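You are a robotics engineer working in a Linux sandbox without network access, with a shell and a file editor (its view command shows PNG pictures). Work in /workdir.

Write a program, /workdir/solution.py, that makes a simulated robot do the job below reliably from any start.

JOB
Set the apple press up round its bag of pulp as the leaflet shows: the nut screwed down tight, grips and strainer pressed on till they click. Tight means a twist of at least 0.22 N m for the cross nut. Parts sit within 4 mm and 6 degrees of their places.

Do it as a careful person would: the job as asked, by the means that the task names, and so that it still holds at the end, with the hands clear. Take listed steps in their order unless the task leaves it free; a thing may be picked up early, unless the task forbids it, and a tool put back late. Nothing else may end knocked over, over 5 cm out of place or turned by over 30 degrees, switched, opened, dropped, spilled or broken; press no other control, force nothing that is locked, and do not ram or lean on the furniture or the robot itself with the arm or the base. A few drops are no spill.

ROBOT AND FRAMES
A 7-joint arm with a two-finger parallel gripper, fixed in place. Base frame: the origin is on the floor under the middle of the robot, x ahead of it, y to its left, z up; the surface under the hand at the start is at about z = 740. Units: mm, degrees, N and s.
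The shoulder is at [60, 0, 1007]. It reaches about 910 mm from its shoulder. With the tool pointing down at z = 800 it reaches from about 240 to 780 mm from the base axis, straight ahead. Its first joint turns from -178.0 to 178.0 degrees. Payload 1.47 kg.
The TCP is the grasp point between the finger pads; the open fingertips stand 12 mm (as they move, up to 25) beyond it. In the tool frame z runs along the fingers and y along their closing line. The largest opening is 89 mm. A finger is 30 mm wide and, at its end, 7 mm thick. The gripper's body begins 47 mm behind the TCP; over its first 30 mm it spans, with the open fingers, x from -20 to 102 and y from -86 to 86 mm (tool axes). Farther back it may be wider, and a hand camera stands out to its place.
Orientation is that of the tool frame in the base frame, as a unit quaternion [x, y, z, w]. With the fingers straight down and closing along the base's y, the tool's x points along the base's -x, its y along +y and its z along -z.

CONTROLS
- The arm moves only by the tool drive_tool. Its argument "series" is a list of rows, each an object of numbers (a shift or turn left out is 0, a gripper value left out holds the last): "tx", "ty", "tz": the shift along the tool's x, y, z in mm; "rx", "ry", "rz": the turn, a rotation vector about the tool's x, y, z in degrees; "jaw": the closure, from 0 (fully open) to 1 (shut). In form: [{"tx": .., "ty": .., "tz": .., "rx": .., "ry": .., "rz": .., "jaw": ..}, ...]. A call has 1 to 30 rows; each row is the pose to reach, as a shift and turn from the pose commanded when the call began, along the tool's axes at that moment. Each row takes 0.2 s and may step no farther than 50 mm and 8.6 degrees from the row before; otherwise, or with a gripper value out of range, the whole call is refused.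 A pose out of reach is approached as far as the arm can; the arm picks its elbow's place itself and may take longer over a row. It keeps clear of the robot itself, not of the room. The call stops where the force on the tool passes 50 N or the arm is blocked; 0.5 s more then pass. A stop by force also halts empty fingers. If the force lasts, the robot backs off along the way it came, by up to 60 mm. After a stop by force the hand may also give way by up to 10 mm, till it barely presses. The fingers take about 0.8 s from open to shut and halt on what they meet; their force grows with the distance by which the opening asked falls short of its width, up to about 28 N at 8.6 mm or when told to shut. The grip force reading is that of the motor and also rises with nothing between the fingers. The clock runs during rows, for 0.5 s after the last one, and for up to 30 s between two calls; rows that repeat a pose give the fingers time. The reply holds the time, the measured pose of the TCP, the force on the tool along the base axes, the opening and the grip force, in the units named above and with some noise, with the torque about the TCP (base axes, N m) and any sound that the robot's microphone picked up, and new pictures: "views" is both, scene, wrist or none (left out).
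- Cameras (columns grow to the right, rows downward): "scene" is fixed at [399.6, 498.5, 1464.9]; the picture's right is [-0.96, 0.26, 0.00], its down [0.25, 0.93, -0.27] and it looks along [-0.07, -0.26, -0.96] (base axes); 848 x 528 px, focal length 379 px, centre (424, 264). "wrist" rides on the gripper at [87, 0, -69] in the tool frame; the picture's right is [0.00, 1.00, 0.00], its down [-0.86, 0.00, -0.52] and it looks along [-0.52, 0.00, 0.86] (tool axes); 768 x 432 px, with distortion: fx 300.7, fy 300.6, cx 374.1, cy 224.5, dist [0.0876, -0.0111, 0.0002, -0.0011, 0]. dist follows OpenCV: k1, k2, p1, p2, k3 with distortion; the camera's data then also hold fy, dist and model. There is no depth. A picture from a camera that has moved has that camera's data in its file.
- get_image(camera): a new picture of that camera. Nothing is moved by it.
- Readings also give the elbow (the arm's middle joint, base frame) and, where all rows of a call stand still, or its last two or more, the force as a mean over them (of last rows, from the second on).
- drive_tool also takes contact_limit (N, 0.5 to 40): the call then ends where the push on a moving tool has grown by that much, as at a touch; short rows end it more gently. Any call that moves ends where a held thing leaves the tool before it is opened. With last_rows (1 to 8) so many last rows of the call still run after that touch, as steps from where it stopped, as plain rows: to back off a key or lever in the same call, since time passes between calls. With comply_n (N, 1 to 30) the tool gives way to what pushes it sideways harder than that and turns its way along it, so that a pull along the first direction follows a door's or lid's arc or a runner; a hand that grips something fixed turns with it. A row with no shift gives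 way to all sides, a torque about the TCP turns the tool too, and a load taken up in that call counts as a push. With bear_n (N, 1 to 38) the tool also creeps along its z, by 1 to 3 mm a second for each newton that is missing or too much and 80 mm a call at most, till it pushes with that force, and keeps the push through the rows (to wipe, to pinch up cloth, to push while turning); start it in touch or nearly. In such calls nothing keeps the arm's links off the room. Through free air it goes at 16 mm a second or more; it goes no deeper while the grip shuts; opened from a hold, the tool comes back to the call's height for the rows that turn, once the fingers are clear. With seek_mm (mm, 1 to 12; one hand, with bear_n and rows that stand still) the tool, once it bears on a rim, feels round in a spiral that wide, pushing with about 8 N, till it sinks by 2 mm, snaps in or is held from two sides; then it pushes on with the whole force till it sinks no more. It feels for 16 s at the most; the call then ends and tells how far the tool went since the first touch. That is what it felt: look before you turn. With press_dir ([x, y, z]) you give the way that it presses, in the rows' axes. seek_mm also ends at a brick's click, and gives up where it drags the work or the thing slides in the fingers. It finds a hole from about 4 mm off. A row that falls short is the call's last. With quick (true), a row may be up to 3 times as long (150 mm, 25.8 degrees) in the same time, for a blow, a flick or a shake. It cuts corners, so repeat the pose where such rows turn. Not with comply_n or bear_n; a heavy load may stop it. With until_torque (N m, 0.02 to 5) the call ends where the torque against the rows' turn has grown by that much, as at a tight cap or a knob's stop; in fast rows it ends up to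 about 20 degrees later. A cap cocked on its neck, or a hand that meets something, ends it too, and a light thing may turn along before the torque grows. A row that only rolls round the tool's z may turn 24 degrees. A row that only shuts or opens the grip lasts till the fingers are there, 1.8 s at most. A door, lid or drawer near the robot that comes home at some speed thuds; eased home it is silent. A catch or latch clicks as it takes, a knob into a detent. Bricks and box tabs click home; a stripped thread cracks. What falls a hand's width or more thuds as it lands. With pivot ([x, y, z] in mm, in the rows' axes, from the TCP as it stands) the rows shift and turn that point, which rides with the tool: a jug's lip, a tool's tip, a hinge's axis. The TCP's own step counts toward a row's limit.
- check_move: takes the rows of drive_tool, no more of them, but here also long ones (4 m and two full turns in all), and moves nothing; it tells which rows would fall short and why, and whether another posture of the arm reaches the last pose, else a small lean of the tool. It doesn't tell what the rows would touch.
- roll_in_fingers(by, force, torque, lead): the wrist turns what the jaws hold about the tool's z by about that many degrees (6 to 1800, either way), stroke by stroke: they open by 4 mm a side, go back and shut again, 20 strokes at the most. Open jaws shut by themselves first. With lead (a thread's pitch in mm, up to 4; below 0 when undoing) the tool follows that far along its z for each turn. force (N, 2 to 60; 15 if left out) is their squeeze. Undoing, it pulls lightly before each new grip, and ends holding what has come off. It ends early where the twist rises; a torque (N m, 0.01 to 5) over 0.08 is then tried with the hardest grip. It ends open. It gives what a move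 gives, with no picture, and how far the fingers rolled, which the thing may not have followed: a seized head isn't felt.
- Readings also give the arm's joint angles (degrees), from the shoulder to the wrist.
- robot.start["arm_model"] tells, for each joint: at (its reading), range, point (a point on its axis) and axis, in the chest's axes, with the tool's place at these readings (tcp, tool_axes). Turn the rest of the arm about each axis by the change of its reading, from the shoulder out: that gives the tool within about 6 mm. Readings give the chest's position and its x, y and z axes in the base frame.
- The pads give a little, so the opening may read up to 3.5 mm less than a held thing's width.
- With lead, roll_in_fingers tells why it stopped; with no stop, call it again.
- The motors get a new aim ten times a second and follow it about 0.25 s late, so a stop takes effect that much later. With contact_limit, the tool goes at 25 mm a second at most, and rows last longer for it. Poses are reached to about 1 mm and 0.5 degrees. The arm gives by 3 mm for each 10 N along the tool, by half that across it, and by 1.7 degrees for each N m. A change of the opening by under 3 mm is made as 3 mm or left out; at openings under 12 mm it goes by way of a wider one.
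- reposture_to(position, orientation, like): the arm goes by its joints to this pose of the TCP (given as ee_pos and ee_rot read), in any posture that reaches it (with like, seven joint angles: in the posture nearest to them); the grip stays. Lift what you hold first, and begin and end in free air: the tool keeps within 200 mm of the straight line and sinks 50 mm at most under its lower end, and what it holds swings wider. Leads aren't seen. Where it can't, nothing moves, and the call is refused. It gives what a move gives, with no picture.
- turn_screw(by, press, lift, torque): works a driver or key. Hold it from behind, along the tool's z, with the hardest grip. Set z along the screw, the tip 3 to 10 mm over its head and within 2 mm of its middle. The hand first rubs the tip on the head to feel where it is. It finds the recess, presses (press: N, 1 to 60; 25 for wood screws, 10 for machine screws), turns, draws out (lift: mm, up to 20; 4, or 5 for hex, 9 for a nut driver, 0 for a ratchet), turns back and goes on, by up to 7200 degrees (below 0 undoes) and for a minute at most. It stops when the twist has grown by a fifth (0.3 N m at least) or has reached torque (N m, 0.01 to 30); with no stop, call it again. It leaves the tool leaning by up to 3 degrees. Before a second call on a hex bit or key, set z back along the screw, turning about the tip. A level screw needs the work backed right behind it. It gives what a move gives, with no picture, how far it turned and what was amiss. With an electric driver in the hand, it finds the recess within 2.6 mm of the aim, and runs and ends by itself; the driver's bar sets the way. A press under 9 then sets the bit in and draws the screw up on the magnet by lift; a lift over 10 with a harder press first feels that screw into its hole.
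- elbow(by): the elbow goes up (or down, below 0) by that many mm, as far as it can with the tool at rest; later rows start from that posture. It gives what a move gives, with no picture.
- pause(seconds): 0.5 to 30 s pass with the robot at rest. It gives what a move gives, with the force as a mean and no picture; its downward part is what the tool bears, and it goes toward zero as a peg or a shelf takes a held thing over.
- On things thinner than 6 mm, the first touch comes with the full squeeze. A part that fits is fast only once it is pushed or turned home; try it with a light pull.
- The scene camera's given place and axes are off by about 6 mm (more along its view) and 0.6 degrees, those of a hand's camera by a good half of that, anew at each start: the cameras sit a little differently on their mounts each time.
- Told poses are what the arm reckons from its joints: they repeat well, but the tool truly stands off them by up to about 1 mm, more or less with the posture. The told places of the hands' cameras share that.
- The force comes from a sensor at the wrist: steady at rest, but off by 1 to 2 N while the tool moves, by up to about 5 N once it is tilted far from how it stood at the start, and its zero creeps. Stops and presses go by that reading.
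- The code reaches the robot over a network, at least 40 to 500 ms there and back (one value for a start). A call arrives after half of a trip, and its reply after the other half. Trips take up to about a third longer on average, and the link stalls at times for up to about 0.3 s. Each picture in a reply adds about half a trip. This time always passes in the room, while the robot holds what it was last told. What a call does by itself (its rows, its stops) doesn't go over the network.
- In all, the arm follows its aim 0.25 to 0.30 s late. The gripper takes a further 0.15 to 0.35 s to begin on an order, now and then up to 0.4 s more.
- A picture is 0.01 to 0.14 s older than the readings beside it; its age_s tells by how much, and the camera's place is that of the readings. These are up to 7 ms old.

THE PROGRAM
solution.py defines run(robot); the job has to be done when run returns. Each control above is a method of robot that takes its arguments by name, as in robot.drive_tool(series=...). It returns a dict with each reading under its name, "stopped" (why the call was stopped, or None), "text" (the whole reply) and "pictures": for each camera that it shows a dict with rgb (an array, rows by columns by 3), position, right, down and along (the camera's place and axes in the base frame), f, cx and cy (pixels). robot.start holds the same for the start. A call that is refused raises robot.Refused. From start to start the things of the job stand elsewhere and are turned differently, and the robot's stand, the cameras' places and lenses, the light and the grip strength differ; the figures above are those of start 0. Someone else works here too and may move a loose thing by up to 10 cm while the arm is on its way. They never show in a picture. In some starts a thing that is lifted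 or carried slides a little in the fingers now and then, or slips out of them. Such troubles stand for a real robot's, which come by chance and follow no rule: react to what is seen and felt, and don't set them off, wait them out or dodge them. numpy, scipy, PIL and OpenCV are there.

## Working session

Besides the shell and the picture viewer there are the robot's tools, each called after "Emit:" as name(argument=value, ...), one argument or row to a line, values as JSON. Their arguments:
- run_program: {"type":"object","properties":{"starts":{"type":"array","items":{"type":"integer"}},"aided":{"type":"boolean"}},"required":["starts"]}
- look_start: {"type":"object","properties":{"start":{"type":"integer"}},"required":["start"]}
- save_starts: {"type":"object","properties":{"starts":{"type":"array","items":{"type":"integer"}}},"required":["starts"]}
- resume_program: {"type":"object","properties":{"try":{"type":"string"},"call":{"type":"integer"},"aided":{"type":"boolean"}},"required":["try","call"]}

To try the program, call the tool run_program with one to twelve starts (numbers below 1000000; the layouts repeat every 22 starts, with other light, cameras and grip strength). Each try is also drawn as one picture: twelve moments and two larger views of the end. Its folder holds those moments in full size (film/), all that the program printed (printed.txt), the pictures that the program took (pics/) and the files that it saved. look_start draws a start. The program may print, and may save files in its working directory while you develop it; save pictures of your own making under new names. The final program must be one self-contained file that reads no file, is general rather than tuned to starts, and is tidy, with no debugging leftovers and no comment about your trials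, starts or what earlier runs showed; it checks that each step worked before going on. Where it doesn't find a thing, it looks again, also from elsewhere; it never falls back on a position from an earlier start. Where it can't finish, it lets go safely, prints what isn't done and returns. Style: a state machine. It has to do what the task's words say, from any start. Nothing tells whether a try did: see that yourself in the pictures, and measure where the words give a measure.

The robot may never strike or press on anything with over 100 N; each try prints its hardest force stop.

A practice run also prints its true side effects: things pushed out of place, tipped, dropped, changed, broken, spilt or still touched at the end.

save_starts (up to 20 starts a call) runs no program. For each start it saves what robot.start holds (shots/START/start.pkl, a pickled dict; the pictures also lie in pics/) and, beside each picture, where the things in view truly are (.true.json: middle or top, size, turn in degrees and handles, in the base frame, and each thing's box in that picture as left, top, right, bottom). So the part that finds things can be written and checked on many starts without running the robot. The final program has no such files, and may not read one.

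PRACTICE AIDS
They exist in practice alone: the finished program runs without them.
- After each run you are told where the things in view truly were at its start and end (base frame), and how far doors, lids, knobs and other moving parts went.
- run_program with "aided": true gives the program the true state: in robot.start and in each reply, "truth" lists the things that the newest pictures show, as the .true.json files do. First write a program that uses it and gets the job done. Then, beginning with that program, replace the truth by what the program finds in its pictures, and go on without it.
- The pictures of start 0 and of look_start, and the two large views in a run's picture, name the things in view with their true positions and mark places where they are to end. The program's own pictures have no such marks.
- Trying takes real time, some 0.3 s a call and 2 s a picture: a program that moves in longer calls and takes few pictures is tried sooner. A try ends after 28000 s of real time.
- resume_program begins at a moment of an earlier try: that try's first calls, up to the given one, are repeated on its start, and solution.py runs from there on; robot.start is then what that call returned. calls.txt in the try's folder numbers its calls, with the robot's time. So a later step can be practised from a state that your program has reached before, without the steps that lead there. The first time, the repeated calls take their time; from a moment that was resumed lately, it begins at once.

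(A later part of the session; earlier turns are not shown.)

Emit:
run_program(
  starts=[144,145,146,147,148,149,150,151,152,153],
)

```text
start 144: the program ran to its end; ended at 21904 s after 9383 calls; force stops 0; side effects: press plate is still touched; picture: runs/047_start144/film.png
truly, at the start (base frame, mm): half plate middle [650.0, 164.0, 758.0], turned -44.0 degrees; half plate middle [675.0, 315.0, 758.0], turned -53.0 degrees; press block middle [356.0, 283.0, 754.0], turned 129.0 degrees; press block middle [472.0, 121.0, 752.0], turned 46.0 degrees; press block middle [494.0, 211.0, 752.0], turned 48.0 degrees; press block middle [510.0, 96.0, 752.0], turned 40.0 degrees; press block middle [544.0, 52.0, 752.0], turned 39.0 degrees; press block middle [678.0, -74.0, 752.0], turned -98.0 degrees; thrust plate middle [857.0, 98.0, 753.0], turned -111.0 degrees; blue juice dish middle [215.0, 358.0, 762.0], turned -40.0 degrees; green basket half middle [424.0, 616.0, 792.0], turned 173.0 degrees; red basket half middle [216.0, 527.0, 792.0], turned 135.0 degrees; basket pin middle [152.0, 694.0, 795.0], turned -45.0 degrees; basket pin middle [191.0, 733.0, 795.0], turned -45.0 degrees; cross nut middle [8.0, 654.0, 755.0], turned -158.0 degrees; outlet strainer middle [115.0, 656.0, 791.0], turned -45.0 degrees
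truly, at the end (base frame, mm): half plate middle [692.0, 113.0, 758.0], turned -7.0 degrees; half plate middle [637.0, 298.0, 1006.0], turned -53.0 degrees; press block middle [356.0, 283.0, 754.0], turned 129.0 degrees; press block middle [472.0, 121.0, 752.0], turned 46.0 degrees; press block middle [494.0, 211.0, 752.0], turned 48.0 degrees; press block middle [510.0, 96.0, 752.0], turned 40.0 degrees; press block middle [544.0, 52.0, 752.0], turned 39.0 degrees; press block middle [678.0, -74.0, 752.0], turned -98.0 degrees; thrust plate middle [857.0, 98.0, 753.0], turned -111.0 degrees; blue juice dish middle [215.0, 358.0, 762.0], turned -40.0 degrees; green basket half middle [513.0, 440.0, 862.0], turned -45.0 degrees; red basket half middle [459.0, 387.0, 862.0], turned 135.0 degrees; basket pin middle [416.0, 484.0, 868.0], turned -91.0 degrees; basket pin middle [556.0, 343.0, 868.0], turned 16.0 degrees; cross nut middle [8.0, 654.0, 755.0], turned -158.0 degrees; outlet strainer middle [115.0, 656.0, 791.0], turned -45.0 degrees
the arm was stopped on its way
half plate: it has slid too far in the fingers
half plate: the arm was stopped on its way
half plate: the arm was stopped on its way
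half plate: the arm was stopped on its way
half plate: it left the fingers
half plate: the arm was stopped on its way
half plate: the arm was stopped on its way
half plate: the arm was stopped on its way
half plate: the arm was stopped on its way
half plate: it has slid too far in the fingers
half plate: the arm was stopped on its way
half plate: the arm was stopped on its way
half plate: the arm was stopped on its way
half plate: the arm was stopped on its way
half plate: the arm was stopped on its way
half plate: the arm was stopped on its way
half plate: it left the fingers
half plate: it left the fingers
half plate: the arm was stopped on its way
half plate: the arm was stopped on its way
half plate: the arm was stopped on its way
half plate: the arm was stopped on its way
half plate: the arm was stopped on its way
half plate: the arm was stopped on its way
half plate: the arm was stopped on its way
half plate: the arm was stopped on its way
half plate: the arm was stopped on its way
half plate: the arm was stopped on its way
half plate: the arm was stopped on its way
half plate: the arm was stopped on its way
half plate: the arm was stopped on its way
half plate: the arm was stopped on its way
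half plate: the arm was stopped on its way
half plate: the arm was stopped on its way
half plate: the arm was stopped on its way
half plate: the arm was stopped on its way
half plate: it left the fingers
half plate: the arm was stopped on its way
half plate: the arm was stopped on its way
half plate: the arm was stopped on its way
half plate: the arm was stopped on its way
half plate: the arm was stopped on its way
half plate: the arm was stopped on its way
half plate: the arm was stopped on its way
half plate: the arm was stopped on its way
half plate: the arm was stopped on its way
half plate: the arm was stopped on its way
half plate: the arm was stopped on its way
half plate: the arm was stopped on its way
half plate: the arm was stopped on its way
half plate: the arm was stopped on its way
half plate: the arm was stopped on its way
half plate: the arm was stopped on its way
half plate: the arm was stopped on its way
The hand couldn't be cleared: the arm was stopped on its way
Not done: half plate, half plate, block, block, block, block, block, block, thrust plate, nut, grip, grip, dish, strainer

start 145: the program ran to its end; ended at 1540 s after 719 calls; force stops 0; side effects: none; picture: runs/047_start145/film.png
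truly, at the start (base frame, mm): half plate middle [571.0, 173.0, 758.0], turned -43.0 degrees; half plate middle [629.0, 293.0, 758.0], turned -44.0 degrees; press block middle [359.0, 192.0, 752.0], turned 70.0 degrees; press block middle [225.0, 287.0, 752.0], turned -81.0 degrees; press block middle [412.0, 144.0, 752.0], turned 35.0 degrees; press block middle [513.0, 50.0, 752.0], turned 81.0 degrees; press block middle [792.0, 197.0, 752.0], turned -37.0 degrees; press block middle [580.0, -73.0, 752.0], turned 165.0 degrees; thrust plate middle [690.0, 30.0, 753.0], turned -12.0 degrees; blue juice dish middle [189.0, 431.0, 762.0], turned -148.0 degrees; green basket half middle [492.0, 560.0, 792.0], turned 152.0 degrees; red basket half middle [233.0, 675.0, 792.0], turned 49.0 degrees; basket pin middle [82.0, 694.0, 795.0], turned -45.0 degrees; basket pin middle [121.0, 733.0, 795.0], turned -45.0 degrees; cross nut middle [64.0, 491.0, 755.0], turned 72.0 degrees; outlet strainer middle [44.0, 656.0, 791.0], turned -45.0 degrees
truly, at the end (base frame, mm): half plate middle [388.0, 386.0, 908.0], turned 135.0 degrees; half plate middle [442.0, 439.0, 908.0], turned -45.0 degrees; press block middle [441.0, 386.0, 962.0], turned 44.0 degrees; press block middle [388.0, 440.0, 962.0], turned -136.0 degrees; press block middle [441.0, 386.0, 930.0], turned 44.0 degrees; press block middle [442.0, 439.0, 946.0], turned -46.0 degrees; press block middle [388.0, 387.0, 946.0], turned -46.0 degrees; press block middle [388.0, 440.0, 930.0], turned -136.0 degrees; thrust plate middle [416.0, 413.0, 987.0], turned 34.0 degrees; blue juice dish middle [300.0, 296.0, 762.0], turned -45.0 degrees; green basket half middle [441.0, 440.0, 862.0], turned -45.0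 degrees; red basket half middle [387.0, 386.0, 862.0], turned 135.0 degrees; basket pin middle [344.0, 483.0, 868.0], turned 30.0 degrees; basket pin middle [485.0, 343.0, 868.0], turned 0.0 degrees; cross nut middle [415.0, 412.0, 1020.0], turned -24.0 degrees; outlet strainer middle [318.0, 315.0, 818.0], turned 60.0 degrees
grip: the arm was stopped on its way
The press is set up.

start 146: the program ran to its end; ended at 2103 s after 872 calls; force stops 0; side effects: none; picture: runs/047_start146/film.png
truly, at the start (base frame, mm): half plate middle [470.0, -210.0, 758.0], turned -82.0 degrees; half plate middle [590.0, -229.0, 758.0], turned -96.0 degrees; press block middle [353.0, -107.0, 752.0], turned 43.0 degrees; press block middle [317.0, -190.0, 752.0], turned -3.0 degrees; press block middle [323.0, -254.0, 752.0], turned -8.0 degrees; press block middle [328.0, -314.0, 752.0], turned 0.0 degrees; press block middle [405.0, -363.0, 752.0], turned 3.0 degrees; press block middle [308.0, -468.0, 752.0], turned 47.0 degrees; thrust plate middle [553.0, -459.0, 753.0], turned 92.0 degrees; blue juice dish middle [320.0, 226.0, 762.0], turned -101.0 degrees; green basket half middle [626.0, 263.0, 792.0], turned -59.0 degrees; red basket half middle [452.0, 241.0, 792.0], turned 85.0 degrees; basket pin middle [499.0, 433.0, 795.0], turned -90.0 degrees; basket pin middle [554.0, 433.0, 795.0], turned -90.0 degrees; cross nut middle [321.0, 451.0, 755.0], turned 117.0 degrees; outlet strainer middle [445.0, 433.0, 791.0], turned -90.0 degrees
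truly, at the end (base frame, mm): half plate middle [572.0, -3.0, 908.0], turned -90.0 degrees; half plate middle [497.0, -4.0, 908.0], turned 90.0 degrees; press block middle [497.0, -3.0, 946.0], turned -91.0 degrees; press block middle [573.0, -3.0, 946.0], turned -91.0 degrees; press block middle [534.0, -42.0, 930.0], turned 0.0 degrees; press block middle [536.0, 35.0, 962.0], turned 1.0 degrees; press block middle [534.0, -41.0, 962.0], turned 0.0 degrees; press block middle [535.0, 34.0, 930.0], turned 180.0 degrees; thrust plate middle [536.0, -2.0, 987.0], turned 126.0 degrees; blue juice dish middle [370.0, -2.0, 762.0], turned 90.0 degrees; green basket half middle [573.0, -3.0, 862.0], turned -90.0 degrees; red basket half middle [498.0, -3.0, 862.0], turned 90.0 degrees; basket pin middle [535.0, -103.0, 868.0], turned 136.0 degrees; basket pin middle [535.0, 96.0, 868.0], turned -43.0 degrees; cross nut middle [535.0, -2.0, 1020.0], turned -67.0 degrees; outlet strainer middle [397.0, -2.0, 818.0], turned 76.0 degrees
block: it left the fingers
block: the fingers didn't close on it
block: it left the fingers
The press is set up.

start 147: the program ran to its end; ended at 1661 s after 761 calls; force stops 0; side effects: none; picture: runs/047_start147/film.png
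truly, at the start (base frame, mm): half plate middle [514.0, -350.0, 758.0], turned -95.0 degrees; half plate middle [626.0, -352.0, 758.0], turned -77.0 degrees; press block middle [376.0, -239.0, 752.0], turned -2.0 degrees; press block middle [387.0, -293.0, 752.0], turned -2.0 degrees; press block middle [429.0, -418.0, 752.0], turned -94.0 degrees; press block middle [338.0, -559.0, 752.0], turned 107.0 degrees; press block middle [391.0, -171.0, 752.0], turned 19.0 degrees; press block middle [437.0, -584.0, 752.0], turned -68.0 degrees; thrust plate middle [625.0, -532.0, 753.0], turned 175.0 degrees; blue juice dish middle [373.0, 4.0, 762.0], turned -90.0 degrees; green basket half middle [675.0, 153.0, 792.0], turned 68.0 degrees; red basket half middle [502.0, 186.0, 792.0], turned 89.0 degrees; basket pin middle [549.0, 333.0, 795.0], turned -90.0 degrees; basket pin middle [604.0, 333.0, 795.0], turned -90.0 degrees; cross nut middle [334.0, 284.0, 755.0], turned 93.0 degrees; outlet strainer middle [495.0, 333.0, 791.0], turned -90.0 degrees
truly, at the end (base frame, mm): half plate middle [623.0, -101.0, 908.0], turned -90.0 degrees; half plate middle [547.0, -101.0, 908.0], turned 91.0 degrees; press block middle [623.0, -102.0, 946.0], turned 91.0 degrees; press block middle [547.0, -102.0, 946.0], turned 91.0 degrees; press block middle [586.0, -140.0, 930.0], turned -180.0 degrees; press block middle [585.0, -64.0, 930.0], turned -180.0 degrees; press block middle [584.0, -64.0, 962.0], turned 0.0 degrees; press block middle [586.0, -140.0, 962.0], turned 1.0 degrees; thrust plate middle [586.0, -103.0, 987.0], turned -154.0 degrees; blue juice dish middle [421.0, -102.0, 762.0], turned 90.0 degrees; green basket half middle [623.0, -102.0, 862.0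], turned -90.0 degrees; red basket half middle [548.0, -102.0, 862.0], turned 89.0 degrees; basket pin middle [585.0, -201.0, 868.0], turned 138.0 degrees; basket pin middle [586.0, -2.0, 868.0], turned -29.0 degrees; cross nut middle [585.0, -102.0, 1020.0], turned -52.0 degrees; outlet strainer middle [447.0, -102.0, 818.0], turned 74.0 degrees
pin: it left the fingers
The press is set up.

start 148: the program ran to its end; ended at 1937 s after 854 calls; force stops 0; side effects: none; picture: runs/047_start148/film.png
truly, at the start (base frame, mm): half plate middle [405.0, -168.0, 758.0], turned -98.0 degrees; half plate middle [534.0, -195.0, 758.0], turned -96.0 degrees; press block middle [267.0, 74.0, 752.0], turned -37.0 degrees; press block middle [270.0, -126.0, 752.0], turned -4.0 degrees; press block middle [337.0, -457.0, 752.0], turned 170.0 degrees; press block middle [272.0, -42.0, 752.0], turned -164.0 degrees; press block middle [290.0, -264.0, 752.0], turned -136.0 degrees; press block middle [251.0, -368.0, 752.0], turned -151.0 degrees; thrust plate middle [492.0, -350.0, 753.0], turned -83.0 degrees; blue juice dish middle [272.0, 258.0, 762.0], turned -18.0 degrees; green basket half middle [626.0, 292.0, 792.0], turned 101.0 degrees; red basket half middle [394.0, 259.0, 792.0], turned 83.0 degrees; basket pin middle [449.0, 483.0, 795.0], turned -90.0 degrees; basket pin middle [504.0, 483.0, 795.0], turned -90.0 degrees; cross nut middle [307.0, 465.0, 755.0], turned 60.0 degrees; outlet strainer middle [395.0, 483.0, 791.0], turned -90.0 degrees
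truly, at the end (base frame, mm): half plate middle [447.0, 47.0, 908.0], turned 91.0 degrees; half plate middle [522.0, 48.0, 908.0], turned -89.0 degrees; press block middle [484.0, 85.0, 962.0], turned -178.0 degrees; press block middle [484.0, 85.0, 930.0], turned 1.0 degrees; press block middle [485.0, 9.0, 930.0], turned -178.0 degrees; press block middle [485.0, 9.0, 962.0], turned 1.0 degrees; press block middle [523.0, 48.0, 946.0], turned -89.0 degrees; press block middle [447.0, 46.0, 946.0], turned -89.0 degrees; thrust plate middle [486.0, 47.0, 987.0], turned -42.0 degrees; blue juice dish middle [320.0, 48.0, 762.0], turned 90.0 degrees; green basket half middle [523.0, 47.0, 862.0], turned -90.0 degrees; red basket half middle [448.0, 47.0, 862.0], turned 90.0 degrees; basket pin middle [485.0, -52.0, 868.0], turned 135.0 degrees; basket pin middle [485.0, 147.0, 868.0], turned -44.0 degrees; cross nut middle [485.0, 48.0, 1020.0], turned -56.0 degrees; outlet strainer middle [347.0, 48.0, 818.0], turned -1.0 degrees
green half: it left the fingers
nut: it left the fingers
The press is set up.

start 149: the program ran to its end; ended at 2524 s after 1000 calls; force stops 0; side effects: none; picture: runs/047_start149/film.png
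truly, at the start (base frame, mm): half plate middle [420.0, -220.0, 758.0], turned -88.0 degrees; half plate middle [549.0, -230.0, 758.0], turned -83.0 degrees; press block middle [259.0, 92.0, 752.0], turned 56.0 degrees; press block middle [304.0, -155.0, 752.0], turned -1.0 degrees; press block middle [299.0, -215.0, 752.0], turned 7.0 degrees; press block middle [352.0, -411.0, 752.0], turned 102.0 degrees; press block middle [247.0, -350.0, 752.0], turned -52.0 degrees; press block middle [245.0, -497.0, 752.0], turned -94.0 degrees; thrust plate middle [513.0, -400.0, 753.0], turned -85.0 degrees; blue juice dish middle [309.0, 227.0, 762.0], turned 9.0 degrees; green basket half middle [689.0, 379.0, 792.0], turned 59.0 degrees; red basket half middle [471.0, 272.0, 792.0], turned 89.0 degrees; basket pin middle [449.0, 433.0, 795.0], turned -90.0 degrees; basket pin middle [504.0, 433.0, 795.0], turned -90.0 degrees; cross nut middle [403.0, 504.0, 755.0], turned 170.0 degrees; outlet strainer middle [395.0, 433.0, 791.0], turned -90.0 degrees
truly, at the end (base frame, mm): half plate middle [522.0, -1.0, 908.0], turned -90.0 degrees; half plate middle [448.0, -2.0, 908.0], turned 90.0 degrees; press block middle [523.0, -2.0, 946.0], turned 90.0 degrees; press block middle [485.0, -40.0, 962.0], turned 0.0 degrees; press block middle [447.0, -2.0, 946.0], turned 90.0 degrees; press block middle [485.0, 37.0, 962.0], turned 0.0 degrees; press block middle [485.0, 37.0, 930.0], turned 0.0 degrees; press block middle [485.0, -39.0, 930.0], turned 0.0 degrees; thrust plate middle [486.0, -2.0, 987.0], turned -46.0 degrees; blue juice dish middle [321.0, -2.0, 762.0], turned 90.0 degrees; green basket half middle [523.0, -2.0, 862.0], turned -90.0 degrees;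 red basket half middle [448.0, -2.0, 862.0], turned 90.0 degrees; basket pin middle [486.0, -102.0, 868.0], turned 135.0 degrees; basket pin middle [484.0, 97.0, 868.0], turned -44.0 degrees; cross nut middle [485.0, -2.0, 1020.0], turned 139.0 degrees; outlet strainer middle [347.0, -2.0, 818.0], turned 65.0 degrees
green half: it left the fingers
green half: it met something on the bench
green half: it met something on the bench
block: it left the fingers
block: the fingers didn't close on it
strainer: it left the fingers
The press is set up.

start 150: the program ran to its end; ended at 1814 s after 824 calls; force stops 0; side effects: none; picture: runs/047_start150/film.png
truly, at the start (base frame, mm): half plate middle [401.0, -245.0, 758.0], turned -91.0 degrees; half plate middle [511.0, -261.0, 758.0], turned -91.0 degrees; press block middle [259.0, -183.0, 752.0], turned 22.0 degrees; press block middle [272.0, -253.0, 752.0], turned -9.0 degrees; press block middle [313.0, -448.0, 752.0], turned 176.0 degrees; press block middle [275.0, -338.0, 752.0], turned -28.0 degrees; press block middle [295.0, -407.0, 752.0], turned 0.0 degrees; press block middle [280.0, -540.0, 752.0], turned -169.0 degrees; thrust plate middle [474.0, -521.0, 753.0], turned -178.0 degrees; blue juice dish middle [286.0, 92.0, 762.0], turned 75.0 degrees; green basket half middle [649.0, 181.0, 792.0], turned -82.0 degrees; red basket half middle [461.0, 174.0, 792.0], turned 62.0 degrees; basket pin middle [449.0, 383.0, 795.0], turned -90.0 degrees; basket pin middle [504.0, 383.0, 795.0], turned -90.0 degrees; cross nut middle [247.0, 255.0, 755.0], turned -81.0 degrees; outlet strainer middle [395.0, 383.0, 791.0], turned -90.0 degrees
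truly, at the end (base frame, mm): half plate middle [523.0, -50.0, 908.0], turned -89.0 degrees; half plate middle [448.0, -51.0, 908.0], turned 91.0 degrees; press block middle [523.0, -49.0, 946.0], turned 91.0 degrees; press block middle [486.0, -89.0, 930.0], turned 1.0 degrees; press block middle [485.0, -88.0, 962.0], turned -178.0 degrees; press block middle [484.0, -13.0, 930.0], turned 1.0 degrees; press block middle [484.0, -13.0, 962.0], turned 2.0 degrees; press block middle [447.0, -52.0, 946.0], turned 91.0 degrees; thrust plate middle [485.0, -52.0, 987.0], turned -112.0 degrees; blue juice dish middle [319.0, -51.0, 762.0], turned -89.0 degrees; green basket half middle [523.0, -50.0, 862.0], turned -90.0 degrees; red basket half middle [448.0, -51.0, 862.0], turned 90.0 degrees; basket pin middle [486.0, -150.0, 868.0], turned -176.0 degrees; basket pin middle [485.0, 49.0, 868.0], turned -45.0 degrees; cross nut middle [485.0, -52.0, 1020.0], turned 144.0 degrees; outlet strainer middle [347.0, -52.0, 818.0], turned 76.0 degrees
pin: it left the fingers
block: it left the fingers
The press is set up.

start 151: the program ran to its end; ended at 1620 s after 690 calls; force stops 0; side effects: none; picture: runs/047_start151/film.png
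truly, at the start (base frame, mm): half plate middle [190.0, -496.0, 758.0], turned -140.0 degrees; half plate middle [311.0, -548.0, 758.0], turned -115.0 degrees; press block middle [234.0, -183.0, 752.0], turned 59.0 degrees; press block middle [153.0, -325.0, 752.0], turned -63.0 degrees; press block middle [117.0, -396.0, 752.0], turned -43.0 degrees; press block middle [74.0, -434.0, 752.0], turned -54.0 degrees; press block middle [22.0, -485.0, 752.0], turned -53.0 degrees; press block middle [-90.0, -518.0, 752.0], turned 43.0 degrees; thrust plate middle [138.0, -693.0, 753.0], turned -109.0 degrees; blue juice dish middle [553.0, -188.0, 762.0], turned -53.0 degrees; green basket half middle [732.0, -227.0, 792.0], turned 64.0 degrees; red basket half middle [728.0, 83.0, 792.0], turned -44.0 degrees; basket pin middle [694.0, -11.0, 795.0], turned -135.0 degrees; basket pin middle [733.0, -49.0, 795.0], turned -135.0 degrees; cross nut middle [474.0, -65.0, 755.0], turned 5.0 degrees; outlet strainer middle [656.0, 27.0, 791.0], turned -135.0 degrees
truly, at the end (base frame, mm): half plate middle [387.0, -318.0, 908.0], turned 46.0 degrees; half plate middle [440.0, -370.0, 908.0], turned -135.0 degrees; press block middle [439.0, -317.0, 962.0], turned 136.0 degrees; press block middle [440.0, -317.0, 930.0], turned -44.0 degrees; press block middle [441.0, -371.0, 946.0], turned -134.0 degrees; press block middle [387.0, -371.0, 930.0], turned -44.0 degrees; press block middle [387.0, -372.0, 962.0], turned -44.0 degrees; press block middle [386.0, -318.0, 946.0], turned -134.0 degrees; thrust plate middle [413.0, -345.0, 987.0], turned -66.0 degrees; blue juice dish middle [296.0, -228.0, 762.0], turned 45.0 degrees; green basket half middle [440.0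, -371.0, 862.0], turned -135.0 degrees; red basket half middle [386.0, -317.0, 862.0], turned 45.0 degrees; basket pin middle [483.0, -273.0, 868.0], turned -75.0 degrees; basket pin middle [342.0, -415.0, 868.0], turned 46.0 degrees; cross nut middle [412.0, -344.0, 1020.0], turned -97.0 degrees; outlet strainer middle [315.0, -247.0, 818.0], turned -41.0 degrees
The press is set up.

start 152: the program ran to its end; ended at 1581 s after 747 calls; force stops 0; side effects: none; picture: runs/047_start152/film.png
truly, at the start (base frame, mm): half plate middle [481.0, -112.0, 758.0], turned -98.0 degrees; half plate middle [604.0, -157.0, 758.0], turned -100.0 degrees; press block middle [351.0, -60.0, 752.0], turned 142.0 degrees; press block middle [307.0, 228.0, 752.0], turned 101.0 degrees; press block middle [334.0, -182.0, 752.0], turned 4.0 degrees; press block middle [388.0, -423.0, 752.0], turned 60.0 degrees; press block middle [360.0, -246.0, 752.0], turned 14.0 degrees; press block middle [340.0, -302.0, 752.0], turned -4.0 degrees; thrust plate middle [576.0, -392.0, 753.0], turned -15.0 degrees; blue juice dish middle [318.0, 363.0, 762.0], turned 110.0 degrees; green basket half middle [740.0, 290.0, 792.0], turned -168.0 degrees; red basket half middle [466.0, 352.0, 792.0], turned 74.0 degrees; basket pin middle [499.0, 533.0, 795.0], turned -90.0 degrees; basket pin middle [554.0, 533.0, 795.0], turned -90.0 degrees; cross nut middle [340.0, 513.0, 755.0], turned -96.0 degrees; outlet strainer middle [445.0, 533.0, 791.0], turned -90.0 degrees
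truly, at the end (base frame, mm): half plate middle [497.0, 98.0, 908.0], turned 90.0 degrees; half plate middle [572.0, 99.0, 908.0], turned -90.0 degrees; press block middle [534.0, 136.0, 930.0], turned -179.0 degrees; press block middle [535.0, 60.0, 962.0], turned -180.0 degrees; press block middle [535.0, 60.0, 930.0], turned 1.0 degrees; press block middle [496.0, 98.0, 946.0], turned -90.0 degrees; press block middle [572.0, 98.0, 946.0], turned 90.0 degrees; press block middle [534.0, 136.0, 962.0], turned 1.0 degrees; thrust plate middle [535.0, 99.0, 987.0], turned 43.0 degrees; blue juice dish middle [370.0, 99.0, 762.0], turned -90.0 degrees; green basket half middle [573.0, 99.0, 862.0], turned -90.0 degrees; red basket half middle [497.0, 99.0, 862.0], turned 90.0 degrees; basket pin middle [535.0, 198.0, 868.0], turned 165.0 degrees; basket pin middle [535.0, -1.0, 868.0], turned 136.0 degrees; cross nut middle [535.0, 98.0, 1020.0], turned 150.0 degrees; outlet strainer middle [397.0, 98.0, 818.0], turned 0.0 degrees
block: the fingers didn't close on it
The press is set up.

start 153: the program ran to its end; ended at 1665 s after 727 calls; force stops 0; side effects: none; picture: runs/047_start153/film.png
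truly, at the start (base frame, mm): half plate middle [485.0, -194.0, 758.0], turned -96.0 degrees; half plate middle [597.0, -163.0, 758.0], turned -83.0 degrees; press block middle [344.0, -80.0, 752.0], turned -1.0 degrees; press block middle [312.0, -174.0, 752.0], turned -132.0 degrees; press block middle [295.0, 25.0, 752.0], turned -81.0 degrees; press block middle [361.0, -275.0, 752.0], turned 2.0 degrees; press block middle [386.0, -339.0, 752.0], turned 180.0 degrees; press block middle [469.0, -437.0, 752.0], turned 98.0 degrees; thrust plate middle [584.0, -424.0, 753.0], turned -177.0 degrees; blue juice dish middle [324.0, 217.0, 762.0], turned 21.0 degrees; green basket half middle [587.0, 295.0, 792.0], turned -77.0 degrees; red basket half middle [443.0, 339.0, 792.0], turned 85.0 degrees; basket pin middle [499.0, 483.0, 795.0], turned -90.0 degrees; basket pin middle [554.0, 483.0, 795.0], turned -90.0 degrees; cross nut middle [297.0, 464.0, 755.0], turned -103.0 degrees; outlet strainer middle [445.0, 483.0, 791.0], turned -90.0 degrees
truly, at the end (base frame, mm): half plate middle [497.0, 47.0, 908.0], turned 91.0 degrees; half plate middle [572.0, 48.0, 908.0], turned -89.0 degrees; press block middle [535.0, 85.0, 962.0], turned 1.0 degrees; press block middle [573.0, 48.0, 946.0], turned -89.0 degrees; press block middle [535.0, 10.0, 962.0], turned 1.0 degrees; press block middle [497.0, 47.0, 946.0], turned -90.0 degrees; press block middle [534.0, 85.0, 930.0], turned -179.0 degrees; press block middle [535.0, 9.0, 930.0], turned -179.0 degrees; thrust plate middle [535.0, 48.0, 987.0], turned -138.0 degrees; blue juice dish middle [371.0, 48.0, 762.0], turned 90.0 degrees; green basket half middle [573.0, 49.0, 862.0], turned -89.0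 degrees; red basket half middle [497.0, 48.0, 862.0], turned 91.0 degrees; basket pin middle [534.0, 148.0, 868.0], turned -31.0 degrees; basket pin middle [536.0, -51.0, 868.0], turned 136.0 degrees; cross nut middle [535.0, 48.0, 1020.0], turned 107.0 degrees; outlet strainer middle [397.0, 48.0, 818.0], turned 15.0 degrees
block: the fingers didn't close on it
The press is set up.
```

```bash
cd /workdir && wc -l runs/047_start144/log.txt && grep -n "TROUBLE\|STOP" runs/047_start144/log.txt | head -40; for s in 144 145 146 147 148 149 150 151 152 153; do grep -E '^[a-z_]+ #' runs/047_start$s/log.txt | tail -1; ls -l --time-style=full-iso runs/047_start$s/log.txt | awk '{print $7}'; done
```

```text
5994 runs/047_start144/log.txt
97:   TROUBLE it came down on nothing
203:   TROUBLE the arm was stopped on its way
256:   TROUBLE the arm was stopped on its way
309:   TROUBLE the arm was stopped on its way
364:   TROUBLE the arm was stopped on its way
417:   TROUBLE the arm was stopped on its way
470:   TROUBLE the arm was stopped on its way
476:      STOP drive_tool: stopped in row 9: the held thing left the tool; the commanded pose is now the measured one
477:   TROUBLE it left the fingers
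520:   TROUBLE the arm was stopped on its way
573:   TROUBLE the arm was stopped on its way
626:   TROUBLE the arm was stopped on its way
679:   TROUBLE the arm was stopped on its way
732:   TROUBLE the arm was stopped on its way
777:   TROUBLE the fingers met something on the way down
800:   TROUBLE the arm was stopped on its way
853:   TROUBLE the arm was stopped on its way
906:   TROUBLE the arm was stopped on its way
959:   TROUBLE the arm was stopped on its way
1012:   TROUBLE the arm was stopped on its way
1065:   TROUBLE the arm was stopped on its way
1120:   TROUBLE the arm was stopped on its way
1173:   TROUBLE the arm was stopped on its way
1226:   TROUBLE the arm was stopped on its way
1279:   TROUBLE the arm was stopped on its way
1334:   TROUBLE the arm was stopped on its way
1387:   TROUBLE the arm was stopped on its way
1442:   TROUBLE the arm was stopped on its way
1495:   TROUBLE the arm was stopped on its way
1548:   TROUBLE the arm was stopped on its way
1601:   TROUBLE the arm was stopped on its way
1654:   TROUBLE the arm was stopped on its way
1707:   TROUBLE the arm was stopped on its way
1760:   TROUBLE the arm was stopped on its way
1813:   TROUBLE the arm was stopped on its way
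1866:   TROUBLE the arm was stopped on its way
1913:      STOP drive_tool: stopped in row 6: the held thing left the tool; the commanded pose is now the measured one
1914:   TROUBLE it left the fingers
1937:   TROUBLE the arm was stopped on its way
1990:   TROUBLE the arm was stopped on its way
put_back #9380 t21898 w24645
02:43:38.102320617
finish #718 t1537 w2240
20:29:54.971674432
finish #871 t2099 w2833
20:39:37.241357559
finish #760 t1658 w2332
20:31:26.681379589
finish #853 t1934 w2962
20:41:45.027197216
finish #999 t2521 w3948
20:58:25.095165764
finish #823 t1811 w2502
20:34:25.156650087
finish #689 t1617 w2188
20:29:02.010622291
finish #746 t1578 w2215
20:29:18.546827115
finish #726 t1662 w2288
20:30:29.957382136
```

View /workdir/runs/047_start144/film.png

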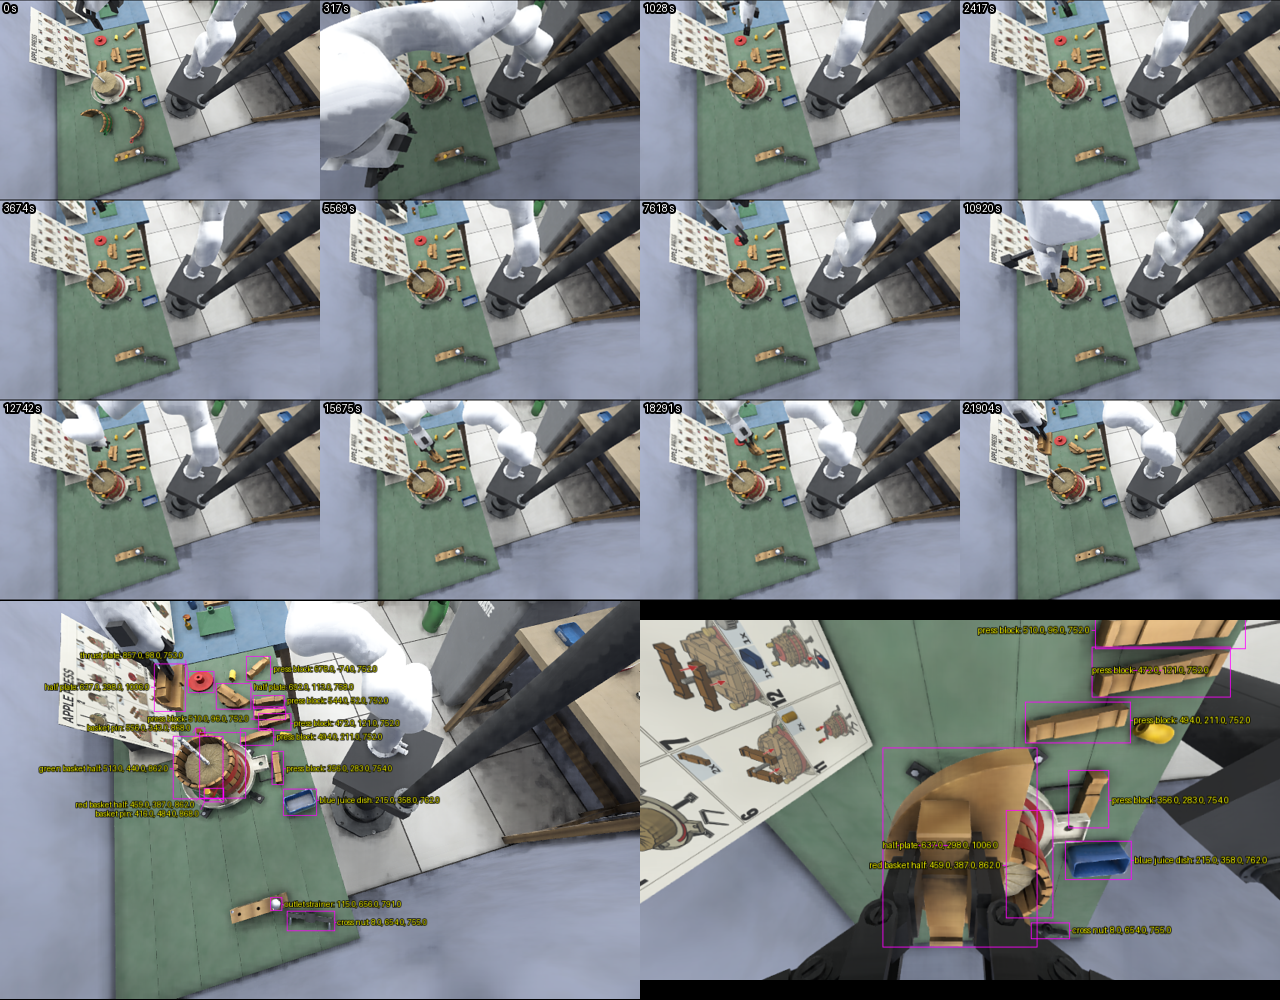

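```bash
cd /workdir && sed -n 1,262p runs/047_start144/log.txt | grep -v "^      look\|   press \[\|   frame " | cut -c1-170
```

```text
survey #0 t0 w1
   press rating 0.65 0.64 0.65 [486.5 411.6 738.8 0.0 0.0 45.0] [2.5 1.1 -7.5 -0.4 0.1 -0.5]
   survey [486.5 411.6 738.8 0.0 0.0 45.0] [2.5 1.1 -7.5 -0.4 0.1 -0.5] []
plan #31 t59 w363
   plan green half fit it 3.67 [424.2 613.8 792.3] [67.4 -42.3 93.1] [0.17 -0.98]
approach #31 t59 w364
   seen 0.64 [0.24 0.48 -0.24]
grasp #36 t97 w397
   grasp 10.40 8.80 [-0.29 -0.36 -0.16 -0.07 -0.38 -0.03] [0.10 -0.20 0.50]
lift #40 t107 w405
   lifted 10.40 [0.3 0.2 -2.2] [-0.04 0.13 0.00]
   hold 0.63 0 [0.31 -0.29 0.93 0.69 0.26 -0.54]
carry #43 t111 w412
   low way False
line_up #46 t122 w430
   hold 0.67 0 [0.27 -0.27 0.78 0.44 0.10 -0.48]
   hold 0.66 0 [0.15 -0.22 0.87 0.45 0.23 -0.51]
lower #54 t136 w451
   lowered 0 0.28 True [0.00 0.00]
   spot [44.4 -101.8] [0.35 0.35 -0.00]
release #55 t138 w454
inspect #57 t142 w457
   placed 0.70 [0.1 1.2 -0.3 0.0 0.5 -0.2]
plan #58 t142 w462
   plan red half fit it 0.94 [215.4 526.3 791.7] [77.5 0.0 89.0] [-0.00 -1.00]
approach #58 t142 w467
   seen 0.67 [0.88 -0.64 -0.09]
grasp #62 t152 w476
   grasp 14.00 13.00 [-0.03 0.66 0.45 0.15 0.05 0.07] [0.10 0.40 0.20]
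lift #67 t160 w482
   lifted 14.00 [0.2 0.4 -2.0] [-0.08 0.06 0.00]
   hold 0.55 0.03 [0.1 0.2 5.1 0.0 -0.1 -0.5]
carry #70 t165 w491
   low way 38
line_up #75 t179 w508
   hold 0.60 0.03 [-0.0 0.2 5.3 0.1 -0.1 -0.6]
   hold 0.59 0.03 [-0.1 0.2 5.5 0.0 0.1 -0.5]
lower #85 t196 w535 ODD [ 60.6  10.9 -17.9 110.    3.7  59.7 -93.6]
   lowered 0 -0.58 True [0.00 0.00]
   spot [-40.2 68.3] [-0.21 -0.49 0.40]
release #86 t198 w538 ODD [ 60.3  11.1 -17.6 110.4   3.9  59.  -93.7]
inspect #88 t202 w541 ODD [ 59.4   7.9 -16.9 102.7   2.9  69.6 -93.1]
   placed 0.64 [-0.10 -0.49 -0.93 -0.09 -0.15 0.30]
plan #89 t202 w545 ODD [ 59.4   7.9 -16.9 102.7   2.9  69.6 -93.1]
   plan pin fit it 1.48 [152.5 694.0 794.5] [9.6 2.6 88.6] [0.17 -0.98]
approach #89 t202 w569 ODD [ 59.4   7.9 -16.9 102.7   2.9  69.6 -93.1]
   seen 0.70 [0.08 -0.45 0.01]
grasp #93 t218 w582
   grasp 18.80 18.80 [-0.07 -0.16 -0.09 0.01 0.05 0.24] [0.50 0.60 -0.10]
lift #98 t226 w588
   lifted 18.80 [-0.3 0.6 -1.4] [-0.06 -0.05 0.00]
   hold 0.60 0 [0.3 -0.1 -0.4 -1.6 -0.2 -0.4]
carry #101 t230 w596
   low way 59
line_up #108 t250 w612
   hold 0.61 0.05 [-1.1 0.0 12.2 -1.1 -1.2 -0.2]
   hold 0.60 0.03 [-1.0 0.0 12.1 -1.1 -1.1 -0.2]
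lower #116 t263 w634
   lowered 0 -4.58 False [0.00 0.00]
   TROUBLE it came down on nothing
recover #117 t270 w640
put_back #119 t273 w643 ODD [ 38.5  25.9  15.3  73.7   4.8  80.5 -83. ]
   low way 59
release #127 t294 w661
search #130 t299 w664
   hunt pin [154.5 693.7 758.8] [156. 700. 795.] [-0.06  0.06  1.  ] [ 66.97   0.72 203.6    0.4    4.99   0.02] [156. 700. 795.] [-0.06  0.06  1.  ] [ 64.94   0.73 206.0
   searched []
plan #146 t328 w772
inspect #149 t361 w789
   placed 0.76 [0.1 2.3 0.2 0.6 0.3 0.2]
plan #150 t362 w792
inspect #152 t366 w794
   placed 0.70 [1.7 -1.5 -0.8 -0.2 -0.9 -0.4]
plan #153 t366 w800
   plan pin fit it 1.42 [155.9 699.9 794.7] [-7.7 -2.1 87.0] [-0.00 -1.00]
approach #153 t366 w809
   seen 0.56 [0.34 0.21 -0.02]
grasp #157 t380 w819
   grasp 18.40 18.80 [0.57 -0.09 -0.31 -0.23 -0.25 0.06] [0.1 1.1 -0.7]
lift #163 t389 w824
   lifted 18.40 [-0.10 0.80 -0.80] [-0.10 -0.01 0.01]
   hold 0.61 0 [-0.2 -0.3 0.1 5.4 0.5 0.1]
carry #166 t393 w830
   low way 40
line_up #171 t408 w846
   hold 0.74 0.03 [-0.9 -0.2 0.1 5.9 0.9 0.0]
lower #175 t415 w861
   lowered 0 -0.42 True [0.00 0.00]
   spot [72.4 72.1] [-0.50 0.35 0.20]
release #176 t422 w868
inspect #178 t425 w870
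   placed 0.80 [0.01 -0.53 -0.56 -0.60 0.25 0.00]
   necks [-0.3 -1.5] [1.0 -1.4]
plan #195 t453 w905
   plan pin fit it 1.96 [191.0 732.7 794.4] [-5.0 -2.9 85.8] [0.17 -0.98]
approach #195 t453 w912
   seen 0.64 [0.41 -0.25 0.00]
grasp #200 t470 w923
   grasp 18.80 18.80 [-0.40 0.01 0.49 -0.02 0.04 0.21] [0.4 1.3 -0.1]
lift #204 t477 w927
   lifted 18.80 [-0.2 1.4 -1.2] [-0.18 -0.05 -0.01]
   hold 0.65 0.05 [-1.5 -0.1 2.3 -1.2 2.7 -0.3]
carry #207 t481 w937
   low way 63
line_up #215 t503 w958
   hold 0.45 0.05 [-3.4 0.4 9.6 -5.3 0.5 -0.9]
   hold 0.69 0 [0.1 0.3 0.3 -5.0 2.8 -0.8]
   hold 0.60 0 [0.2 0.4 -0.2 -4.7 -0.8 -0.6]
lower #227 t523 w1003
   lowered 0 0.81 True [0.00 0.00]
   spot [13.7 -91.8] [-0.28 0.00 0.70]
release #228 t530 w1010
inspect #230 t533 w1012
   placed 0.68 [0.81 -0.86 -0.05 -0.33 -0.38 -0.00]
   necks [-0.11 -0.33] [0.34 -0.17]
plan #247 t562 w1051
   plan half plate fit it 2.40 [650.7 163.6 757.2] [38.0 13.1 24.1] [0.50 -0.87]
approach #247 t562 w1071
   seen 0.78 [-0.04 -0.56 0.09]
grasp #252 t580 w1084
   grasp 22.00 22.00 [0.09 0.24 -0.14 -0.23 -0.09 0.06] [-1.1 -0.4 -0.2]
lift #257 t589 w1090
   lifted 22.00 [0.3 -0.3 -2.1] [0.03 0.01 0.02]
   hold 0.85 0 [0.15 0.04 -0.19 0.33 -0.06 -0.14]
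carry #260 t593 w1097
   low way False
      drive_tool.out of reach, approached as far as the arm can: row 2 (row 2: the arm is stretched; short by 17.0 mm and 0.0 degrees)
   TROUBLE the arm was stopped on its way
recover #263 t600 w1107
set_aside #265 t603 w1109
carry #265 t603 w1109
   low way False
line_up #268 t609 w1116
   hold 0.84 0 [0.18 0.02 -0.22 0.25 0.00 -0.14]
lower #272 t614 w1123
   lowered 0 0.34 True [0.00 0.00]
   spot [-83.7 -289.7] [0.35 -0.35 0.50]
release #273 t620 w1129
search #275 t624 w1131
   hunt half plate [651.4 164.3 758.8] [651. 165. 757.] [-0.  0.  1.] [2038.13    0.81 1300.99    2.06    0.62    0.02] [651. 165. 757.] [-0.  0.  1.] [2037.55    0.81 13
   searched []
plan #291 t655 w1316
inspect #294 t692 w1334 ODD [32.8  2.4 21.3 98.4 -1.2 54.4  0.7]
   placed 0.67 [0.34 -0.72 -0.12 -0.40 -0.44 -0.00]
   necks [1.2 -0.3] [-0.14 -0.36]
plan #310 t717 w1371
inspect #313 t728 w1376
   placed 0.63 [-0.06 0.06 -0.01 -0.28 -0.25 -0.00]
   necks [0.28 -0.35] [0.15 -0.08]
plan #329 t753 w1406
   plan half plate fit it 2.40 [651.4 164.5 757.5] [38.0 13.1 24.1] [0.50 -0.87]
approach #329 t753 w1410
   seen 0.78 [-0.15 -0.13 0.05]
grasp #334 t770 w1423
   grasp 22.00 22.00 [-0.49 0.53 -0.49 0.21 -0.31 0.25] [-0.60 0.40 -1.00]
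lift #340 t780 w1430
   lifted 22.00 [-0.3 0.3 -2.3] [-0.06 -0.08 0.02]
   hold 0.80 0 [0.69 0.02 0.52 -0.13 0.35 -0.33]
carry #343 t784 w1436
   low way False
      drive_tool.out of reach, approached as far as the arm can: row 2 (row 2: the arm is stretched; short by 12.0 mm and 0.0 degrees)
   TROUBLE the arm was stopped on its way
recover #346 t791 w1446
set_aside #348 t794 w1448
carry #348 t794 w1449
   low way False
line_up #351 t800 w1460
```

```bash
cd /workdir && cat src/e_arm.py
```

```text
# ---------------------------------------------------------------- the arm

def tool_down(heading, pitch=0.0):
    """The fingers down, the hand camera looking toward the heading; a pitch lifts the camera over them."""
    return turn(z=heading) @ turn(y=pitch + 180)


CAMERA_AT, CAMERA_VIEW = np.array([87.0, 0.0, -69.0]), np.array([-0.5175, 0.0, 0.8557])


def viewpoint(target, heading, pitch, distance, roll=0.0):
    """The tool pose from which the hand camera looks at the target; a roll turns it about the line of sight."""
    return shift(*target) @ tool_down(heading, pitch) @ turn(*roll * CAMERA_VIEW) @ shift(*-(CAMERA_AT + distance * CAMERA_VIEW))


class Kinematics:
    """The arm's joints, kept to the posture with the elbow up in the plane of the reach."""
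    MOVING = [0, 1, 3, 4, 5, 6]
    MAST, MAST_ROOM = np.array([-110.0, 160.0]), [120] * 5 + [142] * 3

    def __init__(self, start):
        model, chest = start["arm_model"], shift(*start["chest position"])
        chest[:3, :3] = np.transpose(start["chest axes"])
        self.at, self.range = np.array(model["at"]), np.array(model["range"])
        self.points = apply(chest, model["point"])
        self.axes = unit(np.array(model["axis"]) @ chest[:3, :3].T)
        tool = shift(*model["tcp"])
        tool[:3, :3] = Rotation.from_matrix(np.transpose(model["tool_axes"])).as_matrix()
        self.tool, self.shoulder = chest @ tool, self.points[1]
        self.crosses = [np.cross(np.eye(3), axis) for axis in self.axes]

    def forward(self, joints):
        """For rows of joint angles: the tool's poses and the joints' points and axes."""
        angles = np.radians(np.atleast_2d(joints) - self.at)
        R, p = np.tile(np.eye(3), (len(angles), 1, 1)), np.zeros((len(angles), 3))
        points, axes = [], []
        for angle, point, axis, K in zip(angles.T, self.points, self.axes, self.crosses):
            points.append(R @ point + p)
            axes.append(R @ axis)
            R = R @ (np.eye(3) + np.sin(angle)[:, None, None] * K + (1 - np.cos(angle))[:, None, None] * (K @ K))
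            p = points[-1] - R @ point
        poses = np.tile(np.eye(4), (len(angles), 1, 1))
        poses[:, :3, :3], poses[:, :3, 3] = R, p
        return poses @ self.tool, np.stack(points, 1), np.stack(axes, 1)

    def solve(self, poses):
        """Joint angles for tool poses, and which of the poses the arm reaches with ease."""
        poses = np.reshape(poses, (-1, 4, 4))
        wrists = poses[:, :3, 3] - 247 * poses[:, :3, 2] - self.shoulder
        joints = np.tile([0.0, 15.0, 0.0, 85.0, 0.0, 75.0, 0.0], (len(poses), 1))
        joints[:, 0] = bearing(wrists.T)
        joints[:, 6] = joints[:, 0] + 270 - bearing(poses[:, :3, 1].T)
        unsolved = np.ones(len(poses), bool)
        for busy in batches(np.flatnonzero(length(wrists) < 760)):
            for _ in range(22):
                step, unsolved[busy] = self.step_toward(poses[busy], joints[busy])
                joints[np.ix_(busy, self.MOVING)] += step / np.maximum(1, np.abs(step).max(1, keepdims=True) / 20)
                joints[busy, 3], busy = np.maximum(joints[busy, 3], 22), busy[unsolved[busy]]
                if not len(busy):
                    break
        joints[:, [0, 4, 6]] = wrap(joints[:, [0, 4, 6]])
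        inside = ((joints > self.range[:, 0] + 4) & (joints < self.range[:, 1] - 4)).all(1)
        points = self.forward(joints)[1]
        chain = np.array([*np.linspace(points[:, 3], points[:, 5], 6), points[:, 6], poses[:, :3, 3]])
        inside &= (length(chain[..., :2] - self.MAST).T > self.MAST_ROOM).all(1)
        return joints, inside & ~unsolved & (joints[:, [1, 3, 5]] > [-65, 26, -40]).all(1)

    def step_toward(self, poses, joints):
        """The change of the moving joints that brings the tool nearer to the poses, and which it still misses."""
        reached, points, axes = self.forward(joints)
        twist = Rotation.from_matrix(poses[:, :3, :3] @ reached[:, :3, :3].transpose(0, 2, 1)).as_rotvec()
        error = np.c_[poses[:, :3, 3] - reached[:, :3, 3], 300 * twist]
        slopes = np.concatenate([np.cross(axes, reached[:, None, :3, 3] - points), 300 * axes], 2)[:, self.MOVING]
        normal = slopes @ slopes.transpose(0, 2, 1) + 30 * np.eye(6)
        return np.degrees(np.linalg.solve(normal, slopes @ error[:, :, None])[:, :, 0]), length(error) > 0.5

    def can_follow(self, poses):
        """Whether the arm reaches all the poses of a short way in one posture."""
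        joints, reached = self.solve(poses)
        return reached.all() and np.ptp(joints, axis=0).max() < 150

    def strain(self, joints):
        """A cost that grows toward the joints' ends, a stretched arm and a straight wrist."""
        room = np.minimum(joints - self.range[:, 0], self.range[:, 1] - joints).min(-1)
        return (np.clip(1 - room / 30, 0, 1) + np.clip((40 - joints[..., 3]) / 18, 0, 1)
                + np.clip((35 - joints[..., 5]) / 20, 0, 1.5) + np.abs(joints[..., 6]) / 400)

    def links(self, joints):
        """Balls that hold the arm from its elbow to its wrist: their centres and radii."""
        _, points, axes = self.forward(joints)
        elbow, wrist, last = points[0, 3], points[0, 5], points[0, 6]
        forearm = [wrist - axes[0, 4] * back for back in (0, 55, 110, 165, 220, 280)]
        return np.array([elbow, *forearm, last - 70 * axes[0, 6], (wrist + last) / 2]), \
            np.array([85, 62, 58, 55, 55, 60, 70, 42, 50])


class Arm:
    """Drives the tool to poses of the base frame and keeps the latest readings."""
    ROW_KEYS = ("tx", "ty", "tz", "rx", "ry", "rz")

    def __init__(self, robot):
        self.robot, self.kinematics, self.camera = robot, Kinematics(robot.start), Camera()
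        self.heard = ""
        self.note(robot.start)
        self.aim = self.pose
        self.camera_at = inverse(self.pose) @ Picture(robot.start["pictures"]["wrist"], self.camera).told

    def note(self, reply):
        self.stopped = reply.get("stopped") or ("out of reach" if "out of reach" in reply.get("text", "") else None)
        self.heard += str(reply.get("heard", ""))
        self.pose = shift(*reply["ee_pos"])
        self.pose[:3, :3] = Rotation.from_quat(reply["ee_rot"]).as_matrix()
        self.joints = np.array(reply["joint angles"], float)
        self.force, self.torque = np.array(reply["wrist_force"]), np.array(reply["torque"])
        self.opening = reply["width"]

    def drive(self, poses, opening=None, **options):
        """Goes through the poses, one a row.  True if it got to the last."""
        for part in batches(poses, 30):
            rows = [dict(zip(self.ROW_KEYS, map(float, as_vector(inverse(self.aim) @ pose)))) for pose in part]
            if opening is not None:
                rows[0]["jaw"] = float(np.clip(1 - opening / MAX_OPENING, 0, 1))
            self.note(self.robot.drive_tool(series=rows, **options))
            if self.stopped:
                self.aim = nearest_on([self.aim, *part], self.pose[:3, 3]) if "row's line" in self.stopped else self.pose
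                return False
            self.aim = part[-1]
        return True

    def line(self, goal, step=30.0, start=None):
        """Rows from the commanded pose, or another start, straight to the goal."""
        start = self.aim if start is None else start
        change = as_vector(inverse(start) @ goal)
        count = int(np.ceil(max(length(change[:3]) / step, length(change[3:]) / 6, 1)))
        return [blend(start, goal, k / count) for k in range(1, count + 1)]

    def move(self, goal, step=30.0, **options):
        return self.drive(self.line(goal, step), **options)

    def settle(self, goal, within=0.4):
        """A move in free air that is repeated till the measured pose is at the goal."""
        self.drive(self.line(goal, 15) + [goal])
        for _ in range(2):
            miss = as_vector(inverse(goal) @ self.pose)
            if self.stopped or length(miss[:3]) < within and length(miss[3:]) < within:
                break
            self.aim = blend(self.aim, self.pose, 0.8)
            self.drive(self.line(goal) + [goal])

    def bear(self, poses, force, **options):
        """Goes through the poses while pressing straight down with a force."""
        if len(poses):
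            self.drive(poses, bear_n=force, press_dir=(-self.aim[2, :3]).tolist(), **options)
            self.aim = self.pose

    def set_opening(self, opening):
        self.drive([self.aim], opening)

    def rest(self, seconds=0.5):
        self.note(self.robot.pause(seconds=seconds))

    def reposture(self, goal, joints):
        """Goes to a pose by the joints.  False if the robot finds no way."""
        try:
            self.note(self.robot.reposture_to(position=goal[:3, 3].tolist(), like=[float(j) for j in joints],
                                              orientation=Rotation.from_matrix(goal[:3, :3]).as_quat().tolist()))
        except self.robot.Refused:
            return False
        self.aim = self.pose
        return True

    def joints_to(self, goal):
        """The joint angles with the elbow up at the commanded pose and at a goal."""
        (first, last), _ = self.kinematics.solve([self.aim, goal])
        first[6] = self.joints[6] + wrap(first[6] - self.joints[6])
        return first, last

    def swing(self, goal):
        """Goes to a pose high over the bench, in legs, and ends with the elbow up."""
        first, last = self.joints_to(goal)
        legs = np.linspace(first, last, 2 + int(abs(last[0] - first[0]) / 75))
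        for begin, end in zip(legs, legs[1:]):
            way = list(self.kinematics.forward(np.linspace(begin, end, 2 + int(np.abs(end - begin).sum() / 7)))[0])
            if not self.reposture(way[-1], end) and self.move(way[0]) and self.drive(way):
                self.reposture(way[-1], end)
            self.check_way()
        if np.abs(self.joints - last)[[2, 6]].max() > 40:
            raise Trouble("the arm is in an awkward posture")

    def ascent(self, pose, height, is_clear):
        """Poses that rise from a pose to a height, drawn in or out where the reach asks for it and the way is clear."""
        inward = (self.kinematics.shoulder - pose[:3, 3]) * [1, 1, 0]
        rise = max(height - pose[2, 3], 0)
        rises, pulls = np.r_[np.linspace(0, rise, 2 + int(rise / 45)), rise], np.arange(-240, 401, 20)
        grid = np.array([[shift(*unit(inward) * pull + UP * z) @ pose for pull in pulls] for z in rises])
        joints, reached = self.kinematics.solve(grid)
        cost = np.abs(pulls) + 1e4 * ~reached.reshape(len(rises), -1)
        cost += 1e3 * (joints[:, 3].reshape(cost.shape) < np.minimum(26 + rises / 12, 45)[:, None])
        cost[-1] += 1e3 * (joints[-len(pulls):, 1] < -26)
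        way = [pose]
        for poses, order in zip(grid[1:], np.argsort(cost[1:])):
            way.append(next(poses[k] for k in order if pulls[k] == 0 or all(map(is_clear, self.line(poses[k], 10, way[-1])))))
        return way

    def follow(self, poses, opening=None, or_short=False):
        """Goes through poses in free air; where that will do, only as far as the arm reaches."""
        rows, last = [], self.aim
        for pose in poses:
            if np.abs(pose - last).max() > 0.01:
                rows += self.line(pose, 48, start=last)
            last = pose
        self.drive(rows + [last], opening)
        if not (or_short and self.stopped == "out of reach"):
            self.check_way()

    def glide(self, poses):
        """Follows a long way in stages.  The elbow drifts aside on it, and is brought back after each."""
        for stage in batches(poses, 10):
            self.follow(stage)
            upright = self.joints_to(self.aim)[0]
            if length(np.diff(self.kinematics.forward([self.joints, upright])[1][:, 3], axis=0)) > 25:
                self.reposture(self.aim, upright)
                self.check_way()

    def check_way(self):
        if self.stopped:
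            raise Trouble("it left the fingers" if "left the tool" in self.stopped else "the arm was stopped on its way")

    def travel(self, rise, descent, opening=None):
        """Goes through the poses that rise, over, and through those that descend; the fingers pass over at their narrowest."""
        if len(rise) > 1:
            self.follow(rise)
        if opening is not None and opening < self.opening - 5:
            self.set_opening(opening)
        self.swing(descent[0])
        self.follow(descent, opening)

    def look(self):
        """A picture of the hand camera, placed by the reading of the TCP, which the moves go by."""
        reply = self.robot.drive_tool(series=[{"tz": 0.0}], views="wrist")
        self.note(reply)
        picture = Picture(reply["pictures"]["wrist"], self.camera)
        self.pose[:3, :3] = (picture.told @ inverse(self.camera_at))[:3, :3]
        picture.told = self.pose @ self.camera_at
        picture.fingers = [(finger_shape(self.opening), self.pose)]
        return picture
```

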